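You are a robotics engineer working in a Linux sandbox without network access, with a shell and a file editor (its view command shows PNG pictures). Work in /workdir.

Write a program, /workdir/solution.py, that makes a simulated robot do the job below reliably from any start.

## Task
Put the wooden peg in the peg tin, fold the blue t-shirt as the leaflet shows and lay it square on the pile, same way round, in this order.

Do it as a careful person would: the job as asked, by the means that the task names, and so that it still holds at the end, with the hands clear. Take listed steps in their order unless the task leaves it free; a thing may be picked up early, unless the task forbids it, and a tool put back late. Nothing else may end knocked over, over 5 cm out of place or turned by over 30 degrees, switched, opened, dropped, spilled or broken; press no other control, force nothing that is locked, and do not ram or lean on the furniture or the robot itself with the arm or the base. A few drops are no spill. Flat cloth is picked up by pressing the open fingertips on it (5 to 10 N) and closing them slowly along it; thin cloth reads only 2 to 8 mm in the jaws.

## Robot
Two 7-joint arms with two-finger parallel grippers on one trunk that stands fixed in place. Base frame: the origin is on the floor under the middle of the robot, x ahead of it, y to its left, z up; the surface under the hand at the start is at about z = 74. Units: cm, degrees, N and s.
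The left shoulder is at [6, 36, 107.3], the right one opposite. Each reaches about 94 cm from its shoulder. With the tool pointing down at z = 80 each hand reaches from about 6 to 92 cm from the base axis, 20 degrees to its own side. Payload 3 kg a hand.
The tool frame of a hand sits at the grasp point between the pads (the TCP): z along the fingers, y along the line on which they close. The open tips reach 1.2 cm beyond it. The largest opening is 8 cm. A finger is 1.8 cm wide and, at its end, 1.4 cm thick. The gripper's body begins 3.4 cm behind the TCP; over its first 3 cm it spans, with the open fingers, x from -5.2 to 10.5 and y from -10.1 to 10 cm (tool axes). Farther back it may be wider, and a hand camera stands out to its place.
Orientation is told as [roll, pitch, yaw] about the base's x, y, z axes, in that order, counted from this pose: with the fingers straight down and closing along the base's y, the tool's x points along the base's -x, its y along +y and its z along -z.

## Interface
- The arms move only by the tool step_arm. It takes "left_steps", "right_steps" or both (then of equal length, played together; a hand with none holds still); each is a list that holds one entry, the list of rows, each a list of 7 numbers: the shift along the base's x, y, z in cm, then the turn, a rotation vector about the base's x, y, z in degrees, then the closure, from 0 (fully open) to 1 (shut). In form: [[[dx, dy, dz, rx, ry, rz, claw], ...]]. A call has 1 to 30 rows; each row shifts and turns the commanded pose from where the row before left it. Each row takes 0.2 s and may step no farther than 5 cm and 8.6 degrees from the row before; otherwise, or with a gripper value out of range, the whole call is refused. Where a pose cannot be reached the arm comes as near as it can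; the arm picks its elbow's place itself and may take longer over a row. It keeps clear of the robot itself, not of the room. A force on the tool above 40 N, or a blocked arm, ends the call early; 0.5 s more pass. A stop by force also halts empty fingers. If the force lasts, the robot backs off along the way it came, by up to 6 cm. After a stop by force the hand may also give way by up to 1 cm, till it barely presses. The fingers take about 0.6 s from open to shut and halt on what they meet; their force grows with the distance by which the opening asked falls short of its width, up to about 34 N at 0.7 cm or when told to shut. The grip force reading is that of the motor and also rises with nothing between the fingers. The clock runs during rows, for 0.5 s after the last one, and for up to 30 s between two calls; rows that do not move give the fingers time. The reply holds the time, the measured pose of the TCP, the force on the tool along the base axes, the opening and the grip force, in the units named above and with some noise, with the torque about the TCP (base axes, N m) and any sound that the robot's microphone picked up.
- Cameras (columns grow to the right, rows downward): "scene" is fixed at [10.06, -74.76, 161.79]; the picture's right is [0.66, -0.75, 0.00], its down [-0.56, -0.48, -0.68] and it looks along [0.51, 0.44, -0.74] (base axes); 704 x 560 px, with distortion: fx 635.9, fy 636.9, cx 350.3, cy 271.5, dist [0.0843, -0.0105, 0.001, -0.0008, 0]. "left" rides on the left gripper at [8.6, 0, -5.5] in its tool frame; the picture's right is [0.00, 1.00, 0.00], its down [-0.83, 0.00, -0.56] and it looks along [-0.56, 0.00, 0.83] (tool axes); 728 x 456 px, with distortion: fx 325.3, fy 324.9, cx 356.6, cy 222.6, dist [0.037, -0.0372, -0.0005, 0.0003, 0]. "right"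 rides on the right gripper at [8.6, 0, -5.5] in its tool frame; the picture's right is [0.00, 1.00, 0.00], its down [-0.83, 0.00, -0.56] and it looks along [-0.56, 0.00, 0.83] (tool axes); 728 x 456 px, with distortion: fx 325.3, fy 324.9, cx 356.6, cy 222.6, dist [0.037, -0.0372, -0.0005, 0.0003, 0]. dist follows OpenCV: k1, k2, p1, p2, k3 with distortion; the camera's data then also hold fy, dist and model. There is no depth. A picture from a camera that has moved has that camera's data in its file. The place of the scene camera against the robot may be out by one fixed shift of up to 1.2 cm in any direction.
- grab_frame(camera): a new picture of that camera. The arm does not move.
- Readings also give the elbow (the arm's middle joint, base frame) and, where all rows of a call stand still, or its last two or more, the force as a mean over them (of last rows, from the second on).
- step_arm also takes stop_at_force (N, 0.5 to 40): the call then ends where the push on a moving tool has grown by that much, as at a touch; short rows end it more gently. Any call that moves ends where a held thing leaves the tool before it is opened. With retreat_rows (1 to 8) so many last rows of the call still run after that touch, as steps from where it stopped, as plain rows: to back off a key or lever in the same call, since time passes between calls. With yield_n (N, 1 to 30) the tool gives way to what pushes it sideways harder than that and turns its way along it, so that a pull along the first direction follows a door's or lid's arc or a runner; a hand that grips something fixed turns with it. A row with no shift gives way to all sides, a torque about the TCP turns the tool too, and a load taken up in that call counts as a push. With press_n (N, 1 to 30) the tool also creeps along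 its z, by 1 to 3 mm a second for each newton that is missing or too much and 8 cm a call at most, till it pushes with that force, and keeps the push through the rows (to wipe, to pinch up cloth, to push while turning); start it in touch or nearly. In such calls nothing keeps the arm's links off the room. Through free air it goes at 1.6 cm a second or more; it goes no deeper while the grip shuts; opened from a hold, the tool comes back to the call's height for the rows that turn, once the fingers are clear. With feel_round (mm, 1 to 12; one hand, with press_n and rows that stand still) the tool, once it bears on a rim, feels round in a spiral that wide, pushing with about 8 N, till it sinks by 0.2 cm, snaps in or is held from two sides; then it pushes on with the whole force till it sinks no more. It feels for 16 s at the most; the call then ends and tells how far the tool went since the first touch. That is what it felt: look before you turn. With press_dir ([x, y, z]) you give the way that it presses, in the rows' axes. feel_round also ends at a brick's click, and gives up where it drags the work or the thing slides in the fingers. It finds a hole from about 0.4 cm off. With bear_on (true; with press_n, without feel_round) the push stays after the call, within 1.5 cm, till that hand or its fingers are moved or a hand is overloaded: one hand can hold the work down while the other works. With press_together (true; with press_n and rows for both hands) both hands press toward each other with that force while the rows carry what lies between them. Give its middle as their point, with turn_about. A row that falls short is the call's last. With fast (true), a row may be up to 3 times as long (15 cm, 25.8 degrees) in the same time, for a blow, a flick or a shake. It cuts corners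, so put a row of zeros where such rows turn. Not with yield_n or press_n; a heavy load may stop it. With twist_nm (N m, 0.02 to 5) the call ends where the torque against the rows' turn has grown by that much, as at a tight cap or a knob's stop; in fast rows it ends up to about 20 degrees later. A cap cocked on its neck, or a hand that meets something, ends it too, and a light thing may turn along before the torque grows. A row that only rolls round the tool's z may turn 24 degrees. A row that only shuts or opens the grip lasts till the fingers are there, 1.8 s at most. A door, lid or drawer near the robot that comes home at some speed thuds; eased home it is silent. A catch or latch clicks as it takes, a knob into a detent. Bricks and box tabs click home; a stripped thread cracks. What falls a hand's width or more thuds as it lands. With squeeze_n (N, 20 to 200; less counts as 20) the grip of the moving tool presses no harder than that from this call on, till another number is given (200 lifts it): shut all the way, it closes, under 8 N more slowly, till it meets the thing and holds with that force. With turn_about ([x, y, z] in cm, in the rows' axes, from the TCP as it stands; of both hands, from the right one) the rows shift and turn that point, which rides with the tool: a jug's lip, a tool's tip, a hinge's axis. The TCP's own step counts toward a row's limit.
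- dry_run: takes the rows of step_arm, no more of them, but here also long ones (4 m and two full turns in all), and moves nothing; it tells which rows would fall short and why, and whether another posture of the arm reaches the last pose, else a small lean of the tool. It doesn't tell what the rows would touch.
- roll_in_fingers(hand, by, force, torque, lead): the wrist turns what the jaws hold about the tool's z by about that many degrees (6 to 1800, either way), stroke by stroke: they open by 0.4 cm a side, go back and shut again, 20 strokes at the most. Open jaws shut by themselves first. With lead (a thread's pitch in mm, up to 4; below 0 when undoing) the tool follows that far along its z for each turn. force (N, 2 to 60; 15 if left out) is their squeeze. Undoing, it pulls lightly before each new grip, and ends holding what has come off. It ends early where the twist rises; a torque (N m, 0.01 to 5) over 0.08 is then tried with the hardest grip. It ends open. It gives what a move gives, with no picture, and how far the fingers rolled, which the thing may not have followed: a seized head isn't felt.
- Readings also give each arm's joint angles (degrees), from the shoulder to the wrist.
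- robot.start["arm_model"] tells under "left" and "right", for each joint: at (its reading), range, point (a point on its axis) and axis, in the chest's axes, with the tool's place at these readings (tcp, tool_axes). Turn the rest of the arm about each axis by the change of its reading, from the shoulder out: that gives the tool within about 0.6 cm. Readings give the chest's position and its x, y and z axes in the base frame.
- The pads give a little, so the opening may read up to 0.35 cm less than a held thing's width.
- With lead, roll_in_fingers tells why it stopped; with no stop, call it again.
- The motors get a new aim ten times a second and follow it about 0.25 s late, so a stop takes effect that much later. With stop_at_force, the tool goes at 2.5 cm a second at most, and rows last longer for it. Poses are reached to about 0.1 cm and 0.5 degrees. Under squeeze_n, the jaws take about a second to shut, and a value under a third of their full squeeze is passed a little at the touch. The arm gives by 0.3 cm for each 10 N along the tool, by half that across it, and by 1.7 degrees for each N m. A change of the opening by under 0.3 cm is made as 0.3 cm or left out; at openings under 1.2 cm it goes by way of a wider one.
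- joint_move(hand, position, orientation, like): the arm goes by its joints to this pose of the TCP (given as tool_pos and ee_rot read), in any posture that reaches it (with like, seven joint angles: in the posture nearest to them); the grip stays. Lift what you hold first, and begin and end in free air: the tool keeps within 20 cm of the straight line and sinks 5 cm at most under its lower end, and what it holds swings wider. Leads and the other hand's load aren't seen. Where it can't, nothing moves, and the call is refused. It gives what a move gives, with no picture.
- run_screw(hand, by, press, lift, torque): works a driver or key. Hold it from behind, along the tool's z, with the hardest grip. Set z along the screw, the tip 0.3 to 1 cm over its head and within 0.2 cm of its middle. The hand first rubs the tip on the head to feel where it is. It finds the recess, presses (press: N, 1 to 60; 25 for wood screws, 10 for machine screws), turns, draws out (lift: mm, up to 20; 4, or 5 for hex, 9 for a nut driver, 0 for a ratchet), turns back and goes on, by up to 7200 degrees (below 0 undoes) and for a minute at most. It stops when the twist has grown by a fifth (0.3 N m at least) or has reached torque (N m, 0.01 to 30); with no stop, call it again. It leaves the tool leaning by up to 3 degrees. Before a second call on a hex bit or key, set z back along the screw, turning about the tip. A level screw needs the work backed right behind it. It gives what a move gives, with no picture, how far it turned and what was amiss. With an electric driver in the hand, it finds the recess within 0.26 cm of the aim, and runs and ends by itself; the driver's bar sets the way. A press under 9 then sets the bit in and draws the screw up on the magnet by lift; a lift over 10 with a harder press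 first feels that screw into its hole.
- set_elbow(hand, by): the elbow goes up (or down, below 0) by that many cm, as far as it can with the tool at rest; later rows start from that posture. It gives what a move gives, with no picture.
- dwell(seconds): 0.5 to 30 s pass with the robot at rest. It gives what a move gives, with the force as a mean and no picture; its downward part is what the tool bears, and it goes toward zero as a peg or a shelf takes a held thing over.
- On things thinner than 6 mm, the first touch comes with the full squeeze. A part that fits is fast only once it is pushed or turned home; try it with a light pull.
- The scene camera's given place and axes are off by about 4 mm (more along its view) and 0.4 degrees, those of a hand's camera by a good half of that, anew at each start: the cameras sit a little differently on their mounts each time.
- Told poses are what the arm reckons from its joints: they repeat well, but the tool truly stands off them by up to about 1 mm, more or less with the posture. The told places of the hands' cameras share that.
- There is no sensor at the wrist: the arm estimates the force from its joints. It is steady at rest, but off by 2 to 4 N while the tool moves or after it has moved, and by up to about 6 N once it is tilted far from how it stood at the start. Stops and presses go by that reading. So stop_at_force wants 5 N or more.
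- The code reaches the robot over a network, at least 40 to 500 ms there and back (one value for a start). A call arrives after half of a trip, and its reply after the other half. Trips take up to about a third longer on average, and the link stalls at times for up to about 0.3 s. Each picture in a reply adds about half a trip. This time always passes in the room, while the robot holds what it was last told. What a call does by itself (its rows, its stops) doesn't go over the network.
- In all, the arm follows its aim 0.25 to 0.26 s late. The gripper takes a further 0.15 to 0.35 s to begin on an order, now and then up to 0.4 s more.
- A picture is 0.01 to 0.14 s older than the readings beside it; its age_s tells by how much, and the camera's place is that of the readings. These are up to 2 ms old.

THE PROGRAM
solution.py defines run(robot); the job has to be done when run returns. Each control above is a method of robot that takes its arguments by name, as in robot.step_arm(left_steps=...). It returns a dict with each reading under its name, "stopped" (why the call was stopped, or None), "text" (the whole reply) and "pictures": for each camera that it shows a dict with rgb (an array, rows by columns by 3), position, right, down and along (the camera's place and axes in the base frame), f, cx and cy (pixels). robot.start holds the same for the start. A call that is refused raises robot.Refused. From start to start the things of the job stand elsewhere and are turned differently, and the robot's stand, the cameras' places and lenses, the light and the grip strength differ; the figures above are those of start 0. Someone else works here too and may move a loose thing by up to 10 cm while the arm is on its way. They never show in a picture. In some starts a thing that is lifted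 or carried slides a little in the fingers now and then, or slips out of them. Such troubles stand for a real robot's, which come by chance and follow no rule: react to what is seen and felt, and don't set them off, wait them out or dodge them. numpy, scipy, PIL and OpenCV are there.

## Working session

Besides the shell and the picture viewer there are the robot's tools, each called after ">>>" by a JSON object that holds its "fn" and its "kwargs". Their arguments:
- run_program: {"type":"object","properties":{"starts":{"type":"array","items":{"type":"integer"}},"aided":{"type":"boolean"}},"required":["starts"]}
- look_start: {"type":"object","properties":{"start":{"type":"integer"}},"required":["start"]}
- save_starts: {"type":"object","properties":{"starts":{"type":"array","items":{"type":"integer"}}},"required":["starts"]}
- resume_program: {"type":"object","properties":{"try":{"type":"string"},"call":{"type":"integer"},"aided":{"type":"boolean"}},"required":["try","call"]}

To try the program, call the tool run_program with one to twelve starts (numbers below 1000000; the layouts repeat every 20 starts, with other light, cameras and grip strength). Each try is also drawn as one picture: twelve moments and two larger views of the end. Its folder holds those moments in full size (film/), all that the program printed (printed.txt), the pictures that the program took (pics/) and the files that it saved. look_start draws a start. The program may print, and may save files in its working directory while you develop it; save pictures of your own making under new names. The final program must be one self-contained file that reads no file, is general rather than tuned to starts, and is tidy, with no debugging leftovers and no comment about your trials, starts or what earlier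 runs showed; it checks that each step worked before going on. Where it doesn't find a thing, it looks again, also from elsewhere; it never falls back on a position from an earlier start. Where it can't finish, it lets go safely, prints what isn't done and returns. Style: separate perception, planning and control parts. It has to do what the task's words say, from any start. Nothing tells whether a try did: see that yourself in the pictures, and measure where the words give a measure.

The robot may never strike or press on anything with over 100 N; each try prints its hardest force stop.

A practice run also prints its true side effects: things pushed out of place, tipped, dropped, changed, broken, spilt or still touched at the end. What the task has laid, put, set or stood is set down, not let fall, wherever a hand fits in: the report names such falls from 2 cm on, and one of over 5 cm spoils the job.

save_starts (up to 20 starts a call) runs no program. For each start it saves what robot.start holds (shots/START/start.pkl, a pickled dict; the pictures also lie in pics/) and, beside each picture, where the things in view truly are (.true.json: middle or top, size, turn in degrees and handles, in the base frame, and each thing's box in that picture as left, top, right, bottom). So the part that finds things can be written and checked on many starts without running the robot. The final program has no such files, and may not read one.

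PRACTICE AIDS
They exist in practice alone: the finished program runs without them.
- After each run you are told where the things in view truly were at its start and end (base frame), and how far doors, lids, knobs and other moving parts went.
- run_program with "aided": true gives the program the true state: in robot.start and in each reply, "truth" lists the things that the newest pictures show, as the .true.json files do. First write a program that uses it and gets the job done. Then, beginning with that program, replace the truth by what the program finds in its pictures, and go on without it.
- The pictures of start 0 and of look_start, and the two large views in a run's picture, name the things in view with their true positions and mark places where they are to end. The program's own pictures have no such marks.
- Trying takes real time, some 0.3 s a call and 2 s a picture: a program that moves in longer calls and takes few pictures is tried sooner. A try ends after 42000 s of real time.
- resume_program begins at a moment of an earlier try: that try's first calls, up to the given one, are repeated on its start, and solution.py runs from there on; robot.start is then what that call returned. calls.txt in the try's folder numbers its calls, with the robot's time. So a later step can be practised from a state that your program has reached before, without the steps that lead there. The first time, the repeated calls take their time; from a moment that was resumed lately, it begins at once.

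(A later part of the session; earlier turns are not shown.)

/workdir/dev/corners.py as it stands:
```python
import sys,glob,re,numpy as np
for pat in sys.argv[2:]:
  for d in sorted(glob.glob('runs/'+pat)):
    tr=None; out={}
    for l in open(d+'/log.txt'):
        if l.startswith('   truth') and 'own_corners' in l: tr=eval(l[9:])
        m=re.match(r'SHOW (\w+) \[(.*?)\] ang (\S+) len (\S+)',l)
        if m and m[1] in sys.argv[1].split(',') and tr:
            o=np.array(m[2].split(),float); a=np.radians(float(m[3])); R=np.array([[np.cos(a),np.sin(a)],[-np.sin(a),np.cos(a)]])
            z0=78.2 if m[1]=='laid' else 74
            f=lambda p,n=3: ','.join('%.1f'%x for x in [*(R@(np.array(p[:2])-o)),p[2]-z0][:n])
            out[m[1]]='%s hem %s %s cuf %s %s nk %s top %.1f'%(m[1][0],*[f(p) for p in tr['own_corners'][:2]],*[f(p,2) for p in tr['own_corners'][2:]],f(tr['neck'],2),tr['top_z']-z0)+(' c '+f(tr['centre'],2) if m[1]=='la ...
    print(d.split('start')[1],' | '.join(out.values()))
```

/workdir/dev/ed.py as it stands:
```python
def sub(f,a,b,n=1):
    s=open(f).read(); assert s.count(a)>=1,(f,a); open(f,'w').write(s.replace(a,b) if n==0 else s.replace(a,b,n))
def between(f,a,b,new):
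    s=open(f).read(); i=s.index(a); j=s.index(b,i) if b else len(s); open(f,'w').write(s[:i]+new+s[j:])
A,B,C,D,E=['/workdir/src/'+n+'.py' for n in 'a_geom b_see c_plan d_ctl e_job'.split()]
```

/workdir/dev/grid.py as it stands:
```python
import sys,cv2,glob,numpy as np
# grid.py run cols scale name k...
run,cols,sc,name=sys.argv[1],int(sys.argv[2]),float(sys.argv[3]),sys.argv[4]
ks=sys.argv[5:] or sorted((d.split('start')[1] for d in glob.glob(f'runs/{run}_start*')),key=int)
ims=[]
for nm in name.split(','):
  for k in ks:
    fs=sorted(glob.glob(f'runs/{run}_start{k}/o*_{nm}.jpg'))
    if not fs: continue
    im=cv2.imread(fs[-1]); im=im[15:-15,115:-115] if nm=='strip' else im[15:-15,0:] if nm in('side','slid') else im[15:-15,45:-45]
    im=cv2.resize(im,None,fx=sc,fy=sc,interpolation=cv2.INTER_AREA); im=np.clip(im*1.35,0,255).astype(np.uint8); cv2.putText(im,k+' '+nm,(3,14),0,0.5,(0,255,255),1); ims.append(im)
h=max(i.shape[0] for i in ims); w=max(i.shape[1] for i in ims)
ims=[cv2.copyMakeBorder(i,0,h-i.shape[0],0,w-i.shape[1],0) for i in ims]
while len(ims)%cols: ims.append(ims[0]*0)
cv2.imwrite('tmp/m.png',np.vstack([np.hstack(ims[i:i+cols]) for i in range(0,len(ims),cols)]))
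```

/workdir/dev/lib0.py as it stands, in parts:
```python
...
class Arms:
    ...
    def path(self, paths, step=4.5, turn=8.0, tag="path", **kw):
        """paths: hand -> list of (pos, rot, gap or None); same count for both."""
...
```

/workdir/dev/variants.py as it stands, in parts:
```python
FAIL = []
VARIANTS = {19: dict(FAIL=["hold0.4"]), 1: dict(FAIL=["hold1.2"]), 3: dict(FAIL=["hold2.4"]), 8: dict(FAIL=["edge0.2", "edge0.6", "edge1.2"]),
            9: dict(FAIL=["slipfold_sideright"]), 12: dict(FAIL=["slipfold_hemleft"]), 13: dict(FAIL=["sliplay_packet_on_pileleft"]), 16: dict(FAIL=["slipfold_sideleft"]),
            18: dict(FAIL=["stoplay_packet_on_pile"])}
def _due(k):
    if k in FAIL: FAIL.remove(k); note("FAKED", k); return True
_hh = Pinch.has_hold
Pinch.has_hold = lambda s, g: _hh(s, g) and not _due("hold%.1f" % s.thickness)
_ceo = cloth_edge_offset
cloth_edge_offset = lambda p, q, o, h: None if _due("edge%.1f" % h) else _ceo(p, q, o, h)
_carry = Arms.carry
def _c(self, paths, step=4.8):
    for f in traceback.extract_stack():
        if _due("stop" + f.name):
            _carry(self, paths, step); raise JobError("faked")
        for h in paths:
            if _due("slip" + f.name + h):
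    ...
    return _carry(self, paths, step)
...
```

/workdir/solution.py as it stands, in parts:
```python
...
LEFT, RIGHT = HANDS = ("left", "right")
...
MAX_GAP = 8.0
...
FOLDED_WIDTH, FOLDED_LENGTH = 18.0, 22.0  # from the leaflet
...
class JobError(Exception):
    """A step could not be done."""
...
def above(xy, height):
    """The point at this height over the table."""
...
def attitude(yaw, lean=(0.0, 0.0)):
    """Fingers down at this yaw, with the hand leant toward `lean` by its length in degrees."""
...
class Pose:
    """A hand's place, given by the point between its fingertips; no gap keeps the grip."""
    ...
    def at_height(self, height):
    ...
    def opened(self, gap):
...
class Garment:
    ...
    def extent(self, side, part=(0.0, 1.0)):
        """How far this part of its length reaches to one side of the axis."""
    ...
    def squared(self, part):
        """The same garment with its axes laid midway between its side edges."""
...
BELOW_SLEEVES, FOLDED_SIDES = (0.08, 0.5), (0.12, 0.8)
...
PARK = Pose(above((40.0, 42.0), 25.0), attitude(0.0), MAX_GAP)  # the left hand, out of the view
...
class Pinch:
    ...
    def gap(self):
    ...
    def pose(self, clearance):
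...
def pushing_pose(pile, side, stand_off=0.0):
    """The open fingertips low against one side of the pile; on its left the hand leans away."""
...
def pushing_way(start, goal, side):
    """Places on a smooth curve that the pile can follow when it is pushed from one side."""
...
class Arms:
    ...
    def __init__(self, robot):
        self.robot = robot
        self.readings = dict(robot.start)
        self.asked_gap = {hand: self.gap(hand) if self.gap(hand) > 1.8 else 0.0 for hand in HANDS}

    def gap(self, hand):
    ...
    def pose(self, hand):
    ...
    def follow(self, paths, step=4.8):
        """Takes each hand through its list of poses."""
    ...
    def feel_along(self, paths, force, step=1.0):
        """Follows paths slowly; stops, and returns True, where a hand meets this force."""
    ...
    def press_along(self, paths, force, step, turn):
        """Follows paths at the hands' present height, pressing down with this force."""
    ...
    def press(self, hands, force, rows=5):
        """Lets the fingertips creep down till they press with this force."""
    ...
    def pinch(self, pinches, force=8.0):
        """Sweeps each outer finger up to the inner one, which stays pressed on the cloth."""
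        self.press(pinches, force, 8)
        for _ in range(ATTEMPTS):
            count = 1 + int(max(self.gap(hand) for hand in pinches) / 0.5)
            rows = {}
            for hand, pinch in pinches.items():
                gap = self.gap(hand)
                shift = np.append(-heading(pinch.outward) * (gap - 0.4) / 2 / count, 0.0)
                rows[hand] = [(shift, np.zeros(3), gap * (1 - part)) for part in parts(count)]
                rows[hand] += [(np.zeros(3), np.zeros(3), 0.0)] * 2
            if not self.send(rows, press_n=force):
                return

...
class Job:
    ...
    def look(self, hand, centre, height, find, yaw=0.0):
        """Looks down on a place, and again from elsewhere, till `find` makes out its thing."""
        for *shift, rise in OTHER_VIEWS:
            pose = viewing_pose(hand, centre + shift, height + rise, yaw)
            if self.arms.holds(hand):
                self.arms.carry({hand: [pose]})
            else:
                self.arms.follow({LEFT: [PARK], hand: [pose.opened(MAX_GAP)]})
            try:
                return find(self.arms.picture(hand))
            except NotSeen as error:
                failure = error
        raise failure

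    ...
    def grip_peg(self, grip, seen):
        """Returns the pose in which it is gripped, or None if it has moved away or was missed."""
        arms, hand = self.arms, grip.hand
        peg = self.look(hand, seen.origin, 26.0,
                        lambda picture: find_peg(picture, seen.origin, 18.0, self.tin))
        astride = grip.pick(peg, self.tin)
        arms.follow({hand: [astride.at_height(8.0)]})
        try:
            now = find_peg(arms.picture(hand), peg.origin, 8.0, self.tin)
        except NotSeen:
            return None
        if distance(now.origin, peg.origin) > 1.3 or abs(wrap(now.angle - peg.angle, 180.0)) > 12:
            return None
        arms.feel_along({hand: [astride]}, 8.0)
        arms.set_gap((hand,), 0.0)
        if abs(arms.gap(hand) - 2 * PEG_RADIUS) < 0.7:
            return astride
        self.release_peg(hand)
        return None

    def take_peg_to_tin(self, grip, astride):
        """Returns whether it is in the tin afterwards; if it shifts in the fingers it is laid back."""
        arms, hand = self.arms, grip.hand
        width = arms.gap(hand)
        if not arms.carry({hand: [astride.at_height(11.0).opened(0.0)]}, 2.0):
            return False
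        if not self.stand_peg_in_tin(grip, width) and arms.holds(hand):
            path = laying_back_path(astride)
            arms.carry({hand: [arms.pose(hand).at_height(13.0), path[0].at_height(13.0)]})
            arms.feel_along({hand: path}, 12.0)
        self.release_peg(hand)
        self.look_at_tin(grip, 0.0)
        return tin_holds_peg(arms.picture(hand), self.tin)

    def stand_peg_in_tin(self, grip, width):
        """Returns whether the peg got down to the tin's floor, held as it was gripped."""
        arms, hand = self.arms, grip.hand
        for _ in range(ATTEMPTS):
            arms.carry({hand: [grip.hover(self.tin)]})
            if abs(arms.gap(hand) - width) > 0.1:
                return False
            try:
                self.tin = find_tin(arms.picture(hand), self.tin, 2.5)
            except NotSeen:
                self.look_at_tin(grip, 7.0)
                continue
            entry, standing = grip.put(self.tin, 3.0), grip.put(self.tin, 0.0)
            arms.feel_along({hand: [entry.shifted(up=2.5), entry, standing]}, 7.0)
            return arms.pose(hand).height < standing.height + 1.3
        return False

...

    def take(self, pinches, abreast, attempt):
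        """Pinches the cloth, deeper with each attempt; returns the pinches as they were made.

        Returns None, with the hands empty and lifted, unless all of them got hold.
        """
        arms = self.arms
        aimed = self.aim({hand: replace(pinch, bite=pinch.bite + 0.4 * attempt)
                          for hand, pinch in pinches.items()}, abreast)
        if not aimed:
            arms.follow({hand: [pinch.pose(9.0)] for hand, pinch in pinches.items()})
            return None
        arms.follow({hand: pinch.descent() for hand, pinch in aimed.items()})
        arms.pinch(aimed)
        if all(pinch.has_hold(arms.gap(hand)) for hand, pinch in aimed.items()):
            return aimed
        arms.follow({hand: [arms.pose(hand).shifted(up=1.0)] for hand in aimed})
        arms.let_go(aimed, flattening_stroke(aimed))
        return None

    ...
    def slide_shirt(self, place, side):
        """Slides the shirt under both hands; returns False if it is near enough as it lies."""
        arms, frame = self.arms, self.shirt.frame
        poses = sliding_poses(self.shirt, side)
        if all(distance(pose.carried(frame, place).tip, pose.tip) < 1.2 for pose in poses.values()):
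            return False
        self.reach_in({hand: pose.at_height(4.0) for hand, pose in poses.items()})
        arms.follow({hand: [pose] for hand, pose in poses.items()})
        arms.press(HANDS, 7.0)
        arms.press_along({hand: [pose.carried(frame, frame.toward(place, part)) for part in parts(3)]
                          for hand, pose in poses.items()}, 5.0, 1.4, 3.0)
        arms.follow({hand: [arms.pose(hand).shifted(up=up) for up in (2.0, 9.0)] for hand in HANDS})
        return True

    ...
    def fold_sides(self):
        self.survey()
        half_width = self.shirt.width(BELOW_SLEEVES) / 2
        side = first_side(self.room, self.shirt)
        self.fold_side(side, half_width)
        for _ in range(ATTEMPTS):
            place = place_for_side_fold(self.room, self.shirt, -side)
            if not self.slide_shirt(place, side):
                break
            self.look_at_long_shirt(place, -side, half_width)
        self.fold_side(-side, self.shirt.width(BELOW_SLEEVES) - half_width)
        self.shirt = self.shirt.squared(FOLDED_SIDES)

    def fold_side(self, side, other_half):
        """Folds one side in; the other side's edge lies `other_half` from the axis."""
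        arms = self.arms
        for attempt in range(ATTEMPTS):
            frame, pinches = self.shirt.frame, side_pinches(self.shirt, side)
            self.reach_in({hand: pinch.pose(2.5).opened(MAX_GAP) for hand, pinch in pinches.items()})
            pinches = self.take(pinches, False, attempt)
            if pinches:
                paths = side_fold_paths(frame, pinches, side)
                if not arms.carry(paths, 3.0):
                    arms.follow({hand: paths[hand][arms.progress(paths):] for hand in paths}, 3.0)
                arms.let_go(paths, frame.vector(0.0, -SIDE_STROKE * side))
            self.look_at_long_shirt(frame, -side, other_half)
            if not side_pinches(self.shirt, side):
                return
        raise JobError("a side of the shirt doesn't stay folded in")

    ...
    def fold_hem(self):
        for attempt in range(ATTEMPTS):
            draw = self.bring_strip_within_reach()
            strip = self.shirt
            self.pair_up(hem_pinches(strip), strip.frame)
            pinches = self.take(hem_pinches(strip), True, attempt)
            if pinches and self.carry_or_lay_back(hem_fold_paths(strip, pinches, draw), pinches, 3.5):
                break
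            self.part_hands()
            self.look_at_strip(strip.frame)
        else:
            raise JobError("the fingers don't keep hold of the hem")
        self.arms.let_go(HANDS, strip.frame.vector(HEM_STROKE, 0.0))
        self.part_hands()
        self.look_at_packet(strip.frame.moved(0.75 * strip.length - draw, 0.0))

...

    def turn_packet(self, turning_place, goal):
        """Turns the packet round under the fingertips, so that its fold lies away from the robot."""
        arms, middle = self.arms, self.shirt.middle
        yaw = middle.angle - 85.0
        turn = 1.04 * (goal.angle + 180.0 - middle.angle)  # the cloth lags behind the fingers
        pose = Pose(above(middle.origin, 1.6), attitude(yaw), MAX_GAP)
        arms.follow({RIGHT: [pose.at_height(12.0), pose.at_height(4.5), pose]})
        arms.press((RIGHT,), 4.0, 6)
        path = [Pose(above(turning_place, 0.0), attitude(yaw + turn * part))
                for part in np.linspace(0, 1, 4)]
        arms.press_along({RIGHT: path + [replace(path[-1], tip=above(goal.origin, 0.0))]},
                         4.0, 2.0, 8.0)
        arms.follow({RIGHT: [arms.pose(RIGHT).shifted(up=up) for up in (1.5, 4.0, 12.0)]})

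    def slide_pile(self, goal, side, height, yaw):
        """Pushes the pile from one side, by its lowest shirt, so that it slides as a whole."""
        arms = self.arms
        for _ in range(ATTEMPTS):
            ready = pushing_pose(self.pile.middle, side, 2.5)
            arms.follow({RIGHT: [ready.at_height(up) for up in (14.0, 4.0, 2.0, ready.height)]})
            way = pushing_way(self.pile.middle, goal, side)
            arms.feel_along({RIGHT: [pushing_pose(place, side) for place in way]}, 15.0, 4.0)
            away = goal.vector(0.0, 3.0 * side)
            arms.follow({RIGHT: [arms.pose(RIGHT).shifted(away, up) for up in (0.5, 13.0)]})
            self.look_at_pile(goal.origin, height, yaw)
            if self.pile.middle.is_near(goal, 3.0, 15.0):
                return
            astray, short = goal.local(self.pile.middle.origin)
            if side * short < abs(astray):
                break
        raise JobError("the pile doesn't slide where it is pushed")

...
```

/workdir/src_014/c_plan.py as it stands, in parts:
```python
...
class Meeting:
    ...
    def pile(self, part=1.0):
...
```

```bash
cd /workdir; grep -E "^layout|FAKED|ERROR|TAKE FAILED|SLIP|LAY BACK|out of reach" runs/023_*/log.txt | sed 's/runs.023_start//; s/.log.txt//' | cut -c1-100; grep -B1 "passed its" runs/023_*/log.txt | cut -c1-260;  cat runs/023_*/log.txt | grep posture | sort | uniq -c | sort -rn | head -3; python3 dev/corners.py laid '023_*' | cut -c1-150; python3 dev/grid.py 023 8 0.6 end
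```

```text
112:layout 5 {}
161:layout 18 {'FAIL': ['stoplay_packet_on_pile']}
161:FAKED stoplay_packet_on_pile
161:ERROR in carry_or_lay_back faked
163:layout 17 {}
168:layout 19 {'FAIL': ['hold0.4']}
168:FAKED hold0.4
168:TAKE FAILED
169:layout 10 {}
173:layout 5 {}
176:layout 2 {}
178:layout 17 {}
179:layout 16 {'FAIL': ['slipfold_sideleft']}
179:FAKED slipfold_sideleft
runs/023_start176/log.txt-t=150.7 new/take/pinch | l [41.6, -10.0, 74.6] [8, -12, -78] F[-1, -1, 2] gap 1.15 gf 1 q[38, 37, 9, 124, -44, 8, 10] | r [44.2, -22.0, 74.5] [-8, -12, 103] F[0, -1, 2] gap 1.12 gf 1 q[-7, 27, 33, 148, 69, -4, -150]
runs/023_start176/log.txt:   !! ['stopped in row 4 (left hand): the force on the tool passed its limit at 40 N (the readings are from after the stop); the commanded pose is now the measured one']
      6 posture [ 16.   5.  13. 143.  -2.  32.  31.] None
      6 posture [ 15.   5.  14. 143.  -2.  32.  31.] None
      3 posture [ 17.   5.  12. 143.  -2.  32.  31.] None
112 l hem 19.6,4.5,0.4 19.3,-4.8,0.4 cuf 13.6,5.6 13.3,-6.4 nk 22.3,0.2 top 3.4 c 10.3,-0.1
161 
163 l hem 20.8,3.6,0.6 21.0,-4.7,0.4 cuf 14.0,6.2 12.3,-7.2 nk 22.0,-0.4 top 2.9 c 10.5,0.1
168 l hem 20.5,4.2,0.9 19.4,-4.9,0.4 cuf 14.8,6.3 14.1,-6.0 nk 22.2,0.0 top 3.3 c 10.6,0.2
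169 l hem 20.3,5.1,0.4 20.6,-3.3,0.6 cuf 15.4,5.9 16.3,-5.1 nk 22.6,-0.4 top 3.4 c 11.3,0.4
173 l hem 20.8,4.2,0.5 20.6,-6.0,0.7 cuf 15.0,5.2 15.4,-6.0 nk 22.4,0.3 top 2.8 c 10.8,0.1
176 l hem 20.3,3.6,0.4 20.1,-3.2,0.7 cuf 14.1,6.2 14.2,-5.4 nk 21.9,-0.2 top 3.0 c 10.4,0.3
178 l hem 20.3,4.1,0.6 20.3,-5.5,0.4 cuf 15.4,4.6 15.0,-5.9 nk 21.6,0.7 top 3.2 c 10.7,-0.2
179 l hem 21.0,2.8,0.6 20.6,-6.2,0.7 cuf 12.9,6.1 13.0,-8.1 nk 21.6,-0.8 top 3.2 c 10.4,-0.4
```

View /workdir/tmp/m.png

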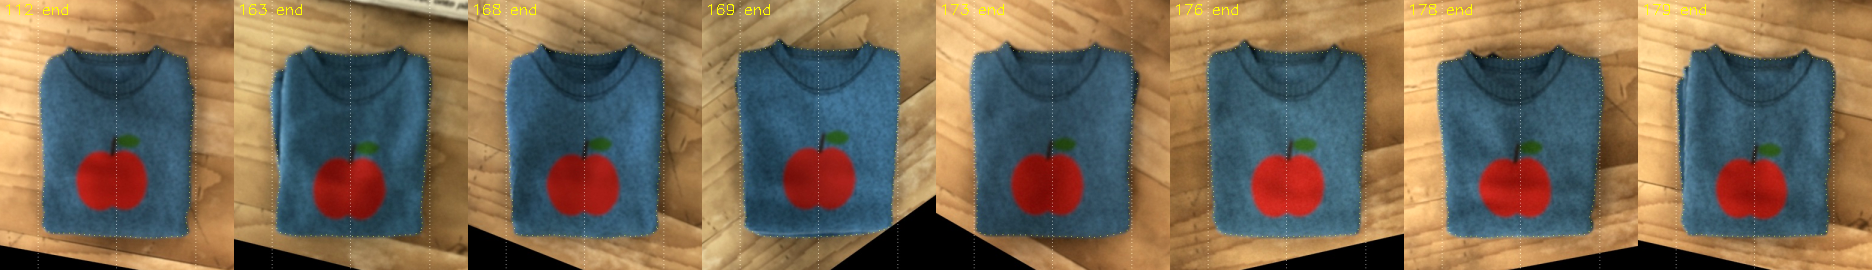

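>>> {"fn": "run_program", "kwargs": {"starts": [1,3,8,9,12,13], "aided": true}}

```text
start 1: the program ran to its end; ended at 347 s after 143 calls; force stops 0; side effects: none; picture: runs/024_start1/film.png
truly, at the start (base frame, cm): wooden peg middle [31.2, 8.4, 74.8], turned -30.0 degrees; peg tin middle [68.1, 12.4, 76.5], turned 160.0 degrees; blue t-shirt middle [46.6, -20.0, 74.2], its own corners (two of the hem, then the upper outer ends) [[24.5, -38.0, 74.2], [22.5, -4.8, 74.2], [56.5, 5.9, 74.3], [59.6, -44.4, 74.3]], the middle of its top edge [66.9, -18.7, 74.2], 100% lying open; folded blue t-shirt middle [51.8, -62.7, 77.1], turned -69.0 degrees; folded blue t-shirt middle [52.6, -61.8, 75.0], turned -72.0 degrees; t-shirt leaflet middle [79.9, -60.7, 87.3], turned -88.0 degrees
truly, at the end (base frame, cm): wooden peg middle [68.0, 12.4, 77.3], turned -20.0 degrees; peg tin middle [68.1, 12.4, 76.5], turned 160.0 degrees; blue t-shirt middle [50.8, -62.2, 79.4], its own corners (two of the hem, then the upper outer ends) [[58.9, -54.2, 78.7], [62.4, -62.8, 79.2], [52.2, -55.7, 80.1], [55.4, -67.3, 79.4]], the middle of its top edge [61.4, -58.4, 78.4], 27% lying open; folded blue t-shirt middle [51.3, -62.3, 77.1], turned -72.0 degrees; folded blue t-shirt middle [52.5, -61.9, 75.0], turned -72.0 degrees; t-shirt leaflet middle [79.9, -60.7, 87.3], turned -88.0 degrees
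Done: the peg is in its tin and the folded t-shirt lies on the pile.

start 3: the program ran to its end; ended at 275 s after 134 calls; force stops 0; side effects: none; picture: runs/024_start3/film.png
truly, at the start (base frame, cm): wooden peg middle [43.9, 12.0, 74.8], turned 90.0 degrees; peg tin middle [54.6, 20.2, 76.5], turned -119.0 degrees; blue t-shirt middle [48.0, -20.4, 74.2], its own corners (two of the hem, then the upper outer ends) [[25.0, -37.3, 74.2], [24.7, -4.0, 74.2], [59.2, 5.0, 74.3], [59.8, -45.5, 74.3]], the middle of its top edge [68.3, -20.2, 74.2], 100% lying open
truly, at the end (base frame, cm): wooden peg middle [54.7, 20.4, 77.3], turned -17.0 degrees; peg tin middle [54.7, 20.4, 76.5], turned -119.0 degrees; blue t-shirt middle [47.3, -61.0, 79.5], its own corners (two of the hem, then the upper outer ends) [[55.8, -54.8, 78.7], [56.9, -62.8, 78.6], [50.6, -54.1, 80.2], [51.0, -66.6, 80.1]], the middle of its top edge [58.3, -57.7, 78.3], 26% lying open; folded blue t-shirt middle [47.7, -60.9, 77.1], turned -78.0 degrees; folded blue t-shirt middle [48.9, -60.3, 75.0], turned -79.0 degrees; t-shirt leaflet middle [77.1, -66.0, 87.3], turned -87.0 degrees
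Done: the peg is in its tin and the folded t-shirt lies on the pile.

start 8: the program ran to its end; ended at 283 s after 147 calls; force stops 0; side effects: none; picture: runs/024_start8/film.png
truly, at the start (base frame, cm): wooden peg middle [33.5, 1.8, 74.8], turned 20.0 degrees; peg tin middle [68.3, 11.4, 76.5], turned -154.0 degrees; blue t-shirt middle [52.1, -24.7, 74.2], its own corners (two of the hem, then the upper outer ends) [[29.7, -42.4, 74.2], [28.2, -9.1, 74.2], [62.4, 1.0, 74.3], [64.7, -49.4, 74.3]], the middle of its top edge [72.4, -23.7, 74.2], 100% lying open; folded blue t-shirt middle [47.4, -64.2, 77.1], turned -69.0 degrees; folded blue t-shirt middle [48.2, -63.3, 75.0], turned -72.0 degrees
truly, at the end (base frame, cm): wooden peg middle [68.6, 11.4, 77.3], turned -20.0 degrees; peg tin middle [68.3, 11.5, 76.5], turned -154.0 degrees; blue t-shirt middle [46.1, -64.0, 79.4], its own corners (two of the hem, then the upper outer ends) [[54.8, -56.0, 78.6], [57.4, -64.6, 78.7], [46.9, -56.7, 80.0], [51.2, -69.4, 79.3]], the middle of its top edge [56.6, -60.3, 78.3], 27% lying open; folded blue t-shirt middle [46.9, -64.0, 77.1], turned -73.0 degrees; folded blue t-shirt middle [48.0, -63.7, 75.0], turned -73.0 degrees; t-shirt leaflet middle [82.9, -69.8, 87.3], turned -83.0 degrees
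Done: the peg is in its tin and the folded t-shirt lies on the pile.

start 9: the program ran to its end; ended at 206 s after 121 calls; force stops 0; side effects: none; picture: runs/024_start9/film.png
truly, at the start (base frame, cm): wooden peg middle [36.3, -3.6, 74.8], turned -163.0 degrees; peg tin middle [64.4, 6.1, 76.5], turned 36.0 degrees; blue t-shirt middle [54.1, -30.9, 74.2], its own corners (two of the hem, then the upper outer ends) [[32.8, -49.9, 74.2], [29.4, -16.7, 74.2], [62.9, -4.6, 74.3], [68.1, -54.8, 74.3]], the middle of its top edge [74.3, -28.8, 74.2], 100% lying open; folded blue t-shirt middle [45.5, -68.8, 77.1], turned -121.0 degrees; folded blue t-shirt middle [46.4, -68.5, 75.0], turned -124.0 degrees
truly, at the end (base frame, cm): wooden peg middle [64.4, 6.0, 77.4], turned 153.0 degrees; peg tin middle [64.5, 6.3, 76.5], turned 36.0 degrees; blue t-shirt middle [67.3, -10.9, 75.0], its own corners (two of the hem, then the upper outer ends) [[79.2, -8.9, 74.2], [76.2, -3.8, 74.3], [67.4, -6.3, 74.9], [69.3, -7.3, 74.7]], the middle of its top edge [78.4, -12.5, 74.2], 33% lying open
Stopped: the folded shirt doesn't have the leaflet's size. Not done: hem folded up, pile brought beside the shirt, shirt on the pile, pile back in its place, shirt square on the pile.

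start 12: the program ran to its end; ended at 224 s after 116 calls; force stops 0; side effects: none; picture: runs/024_start12/film.png
truly, at the start (base frame, cm): wooden peg middle [50.8, 20.5, 74.8], turned -100.0 degrees; peg tin middle [48.4, 11.3, 76.5], turned -138.0 degrees; blue t-shirt middle [50.1, -19.4, 74.2], its own corners (two of the hem, then the upper outer ends) [[28.2, -37.7, 74.2], [25.8, -4.5, 74.2], [59.8, 6.6, 74.3], [63.4, -43.8, 74.3]], the middle of its top edge [70.3, -18.0, 74.2], 100% lying open; t-shirt leaflet middle [82.6, -49.5, 87.3], turned -86.0 degrees; folded blue t-shirt middle [51.7, -59.1, 77.1], turned -80.0 degrees; folded blue t-shirt middle [52.8, -57.9, 75.0], turned -82.0 degrees
truly, at the end (base frame, cm): wooden peg middle [48.5, 11.3, 77.5], turned 150.0 degrees; peg tin middle [48.7, 11.9, 76.5], turned -139.0 degrees; blue t-shirt middle [57.6, -8.2, 74.8], its own corners (two of the hem, then the upper outer ends) [[36.9, -14.4, 78.6], [52.2, -6.3, 76.3], [69.4, -11.6, 75.0], [67.2, -0.1, 74.8]], the middle of its top edge [76.7, -5.2, 74.2], 46% lying open
Stopped: the fingers don't keep hold of the hem. Not done: hem folded up, pile brought beside the shirt, shirt on the pile, pile back in its place, shirt square on the pile.

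start 13: the program ran to its end; ended at 320 s after 147 calls; force stops 0; side effects: none; picture: runs/024_start13/film.png
truly, at the start (base frame, cm): wooden peg middle [55.0, 8.1, 74.8], turned 0.0 degrees; peg tin middle [66.2, 23.1, 76.5], turned 12.0 degrees; blue t-shirt middle [60.1, -24.4, 74.2], its own corners (two of the hem, then the upper outer ends) [[38.2, -42.7, 74.2], [35.8, -9.5, 74.2], [69.8, 1.6, 74.3], [73.4, -48.8, 74.3]], the middle of its top edge [80.3, -23.0, 74.2], 100% lying open
truly, at the end (base frame, cm): wooden peg middle [66.3, 23.0, 77.6], turned -44.0 degrees; peg tin middle [66.2, 23.1, 76.5], turned 12.0 degrees; blue t-shirt middle [58.3, -67.0, 79.4], its own corners (two of the hem, then the upper outer ends) [[64.9, -59.1, 79.4], [69.0, -67.5, 78.6], [58.0, -60.1, 80.0], [63.9, -72.1, 79.3]], the middle of its top edge [68.8, -60.9, 78.3], 28% lying open; folded blue t-shirt middle [59.6, -66.1, 77.1], turned -65.0 degrees; folded blue t-shirt middle [60.5, -66.2, 75.0], turned -65.0 degrees; t-shirt leaflet middle [93.4, -56.5, 87.3], turned -85.0 degrees
Done: the peg is in its tin and the folded t-shirt lies on the pile.
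```

```bash
cd /workdir; grep -E "FAKED|ERROR|TAKE FAILED|SLIP|LAY BACK|out of reach" runs/024_*/log.txt | sed 's/runs.024_start//; s/.log.txt//' | cut -c1-100; grep -B1 "passed its" runs/024_*/log.txt | cut -c1-260; python3 dev/corners.py laid '024_*' | cut -c1-150; python3 dev/grid.py 024 6 0.55 side,hem,end
```

```text
1:FAKED hold1.2
1:TAKE FAILED
12:FAKED slipfold_hemleft
12:SLIP
12:TAKE FAILED
12:TAKE FAILED
13:FAKED sliplay_packet_on_pileleft
13:SLIP
3:FAKED hold2.4
3:TAKE FAILED
8:FAKED edge0.2
8:TAKE FAILED
8:FAKED edge0.6
8:TAKE FAILED
8:FAKED edge1.2
8:TAKE FAILED
9:FAKED slipfold_sideright
9:ERROR in look_at_packet the folded shirt doesn't have the leaflet's size
9:   !! ['right hand out of reach, approached as far as the arm can: row 4 (row 4: the arm is stretc
1 l hem 20.8,4.7,0.5 21.2,-4.7,1.0 cuf 14.0,5.6 13.1,-6.5 nk 21.7,-0.1 top 3.2 c 10.4,-0.2
12 
13 l hem 19.9,4.3,1.2 19.9,-4.9,0.4 cuf 13.3,6.5 13.4,-6.8 nk 22.6,1.1 top 2.9 c 10.6,0.1
3 l hem 20.2,3.9,0.5 19.3,-4.1,0.4 cuf 15.4,5.9 12.7,-6.3 nk 21.9,0.4 top 3.4 c 10.5,0.1
8 l hem 21.3,4.7,0.4 21.0,-4.2,0.5 cuf 13.7,6.7 13.5,-6.7 nk 21.7,0.1 top 3.2 c 10.6,-0.1
9 
```

View /workdir/tmp/m.png

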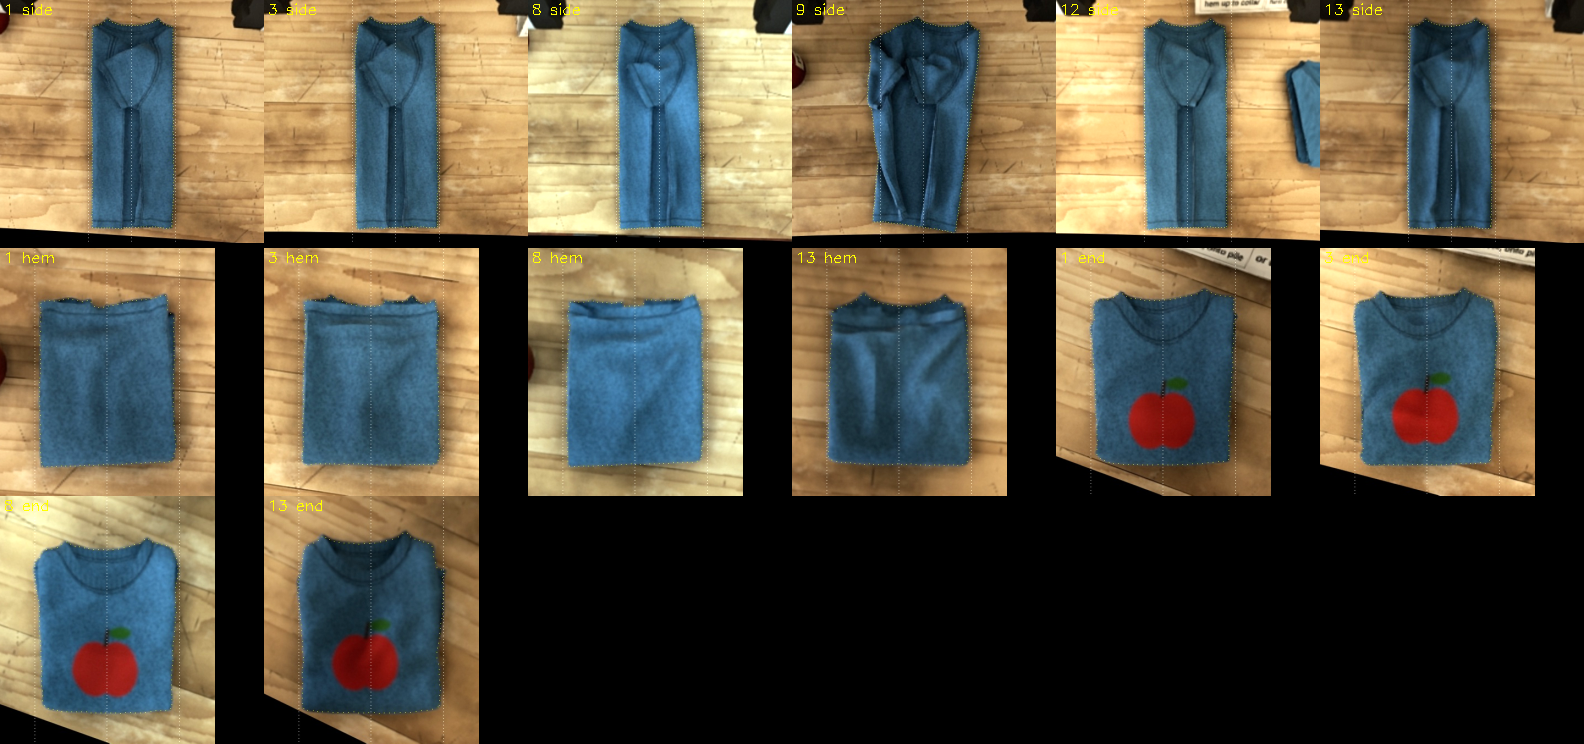

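```bash
cd /workdir; (cd dev; python3 - <<'X'
from ed import *
sub(E,'''        self.shirt = self.shirt.squared(FOLDED_SIDES)
''','''        self.shirt = self.shirt.squared(FOLDED_SIDES)
        if self.shirt.extent(1) + self.shirt.extent(-1) > FOLDED_WIDTH + 4.5:
            raise JobError("the shirt is still too wide with both sides folded in")
''')
sub(E,'''            arms.follow({RIGHT: [ready.at_height(up) for up in (14.0, 4.0, 2.0, ready.height)]})
            way = pushing_way(self.pile.middle, goal, side)
            arms.feel_along({RIGHT: [pushing_pose(place, side) for place in way]}, 15.0, 4.0)
''','''            push = [pushing_pose(place, side) for place in pushing_way(self.pile.middle, goal, side)]
            arms.follow({RIGHT: [ready.at_height(14.0), ready.at_height(9.0)]})
            arms.feel_along({RIGHT: [ready] + push}, force=15.0, step=4.0)
''')
sub(E,'def turn_packet(self, turning_place, goal):','def turn_packet(self, pivot, goal):')
sub(E,'''        path = [Pose(above(turning_place, 0.0), attitude(yaw + turn * part))
                for part in np.linspace(0, 1, 4)]
        arms.press_along({RIGHT: path + [replace(path[-1], tip=above(goal.origin, 0.0))]},
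                         4.0, 2.0, 8.0)''','''        path = [Pose(above(pivot, 0.0), attitude(yaw + turn * part)) for part in np.linspace(0, 1, 4)]
        path.append(replace(path[-1], tip=above(goal.origin, 0.0)))
        arms.press_along({RIGHT: path}, force=4.0, step=2.0, turn=8.0)''')
sub(E,'arms.press((RIGHT,), 4.0, 6)','arms.press((RIGHT,), force=4.0, rows=6)')
sub(E,'arms.press(HANDS, 7.0)','arms.press(HANDS, force=7.0)')
sub(E,'in poses.items()}, 5.0, 1.4, 3.0)','in poses.items()}, force=5.0, step=1.4, turn=3.0)')
sub(E,'[astride]}, 8.0)','[astride]}, force=8.0)'); sub(E,'{hand: path}, 12.0)','{hand: path}, force=12.0)'); sub(E,'standing]}, 7.0)','standing]}, force=7.0)')
sub(E,'.opened(0.0)]}, 2.0)','.opened(0.0)]}, step=2.0)')
sub(E,'self.take(pinches, False, attempt)','self.take(pinches, attempt, abreast=False)')
sub(E,', True, attempt)',', attempt, abreast=True)',0)
sub(E,'def take(self, pinches, abreast, attempt):','def take(self, pinches, attempt, abreast):')
sub(E,'''            else:
                self.arms.follow({LEFT: [PARK], hand: [pose.opened(MAX_GAP)]})''','''            else:
                parking = {LEFT: [PARK]} if hand == RIGHT else {}
                self.arms.follow({**parking, hand: [pose.opened(MAX_GAP)]})''')
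sub(D,'{hand: self.gap(hand) if self.gap(hand) > 1.8 else 0.0 for hand in HANDS}','{hand: self.gap(hand) for hand in HANDS}')
sub(D,'self.press(pinches, force, 8)','self.press(pinches, force, rows=8)')
X
); echo 'VARIANTS = {}' > dev/variants.py; cat src/*.py > solution.py; python3 -m py_compile solution.py; wc -l solution.py; python3 - <<'X'
import ast,re
s=open('/workdir/solution.py').read(); t=ast.parse(s)
names=[n.name for n in ast.walk(t) if isinstance(n,(ast.FunctionDef,ast.ClassDef))]+[x.id for n in t.body if isinstance(n,ast.Assign) for tg in n.targets for x in ast.walk(tg) if isinstance(x,ast.Name)]+[a.asname or a.name for n in t.body if isinstance(n,(ast.Import,ast.ImportFrom)) for a in n.names]
print('unused',[n for n in set(names) if len(re.findall(r'\b'+n+r'\b',s))<2])
import builtins,symtable
def walk(st):
    for sy in st.get_symbols():
        if sy.is_global() and sy.is_referenced() and sy.get_name() not in names and not hasattr(builtins,sy.get_name()): print('undefined',sy.get_name())
    for c in st.get_children(): walk(c)
walk(symtable.symtable(s,'s','exec'))
print(max(map(len,s.split('\n'))), [m for m in re.findall(r'(?i).*(?:note\(|snap\(|show\(|truth|open\(|trial|debug).*',s)])
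X
grep -n -B3 -A2 "^# ------" solution.py | cut -c1-90 | head -40
```

```text
1477 solution.py
unused []
undefined x
undefined y
undefined side
104 []
36-    """A picture doesn't show what was looked for."""
37-
38-
39:# ---------------------------------------------------------------- geometry
40-
41-def heading(angle):
--
140-                       rot=attitude(new.angle - old.angle) * self.rot)
141-
142-
143:# -------------------------------------------------------------- perception
144-
145-def project(picture, points):
--
502-    return float(view.corner[0] + view.pixel * share.sum())
503-
504-
505:# ---------------------------------------------------------------- planning
506-
507-SPARE = 2.0  # the room to spare that plans aim for
--
947-                              sliding_effort, [np.zeros(2)], (2, -2))
948-
949-
950:# ----------------------------------------------------------------- control
951-
952-ATTEMPTS = 3
--
1098-                   for hand in HANDS})
1099-
1100-
1101:# ----------------------------------------------------------------- the job
1102-
1103-# Other places to look from when a thing isn't seen: shifts along x and y, and up.
```

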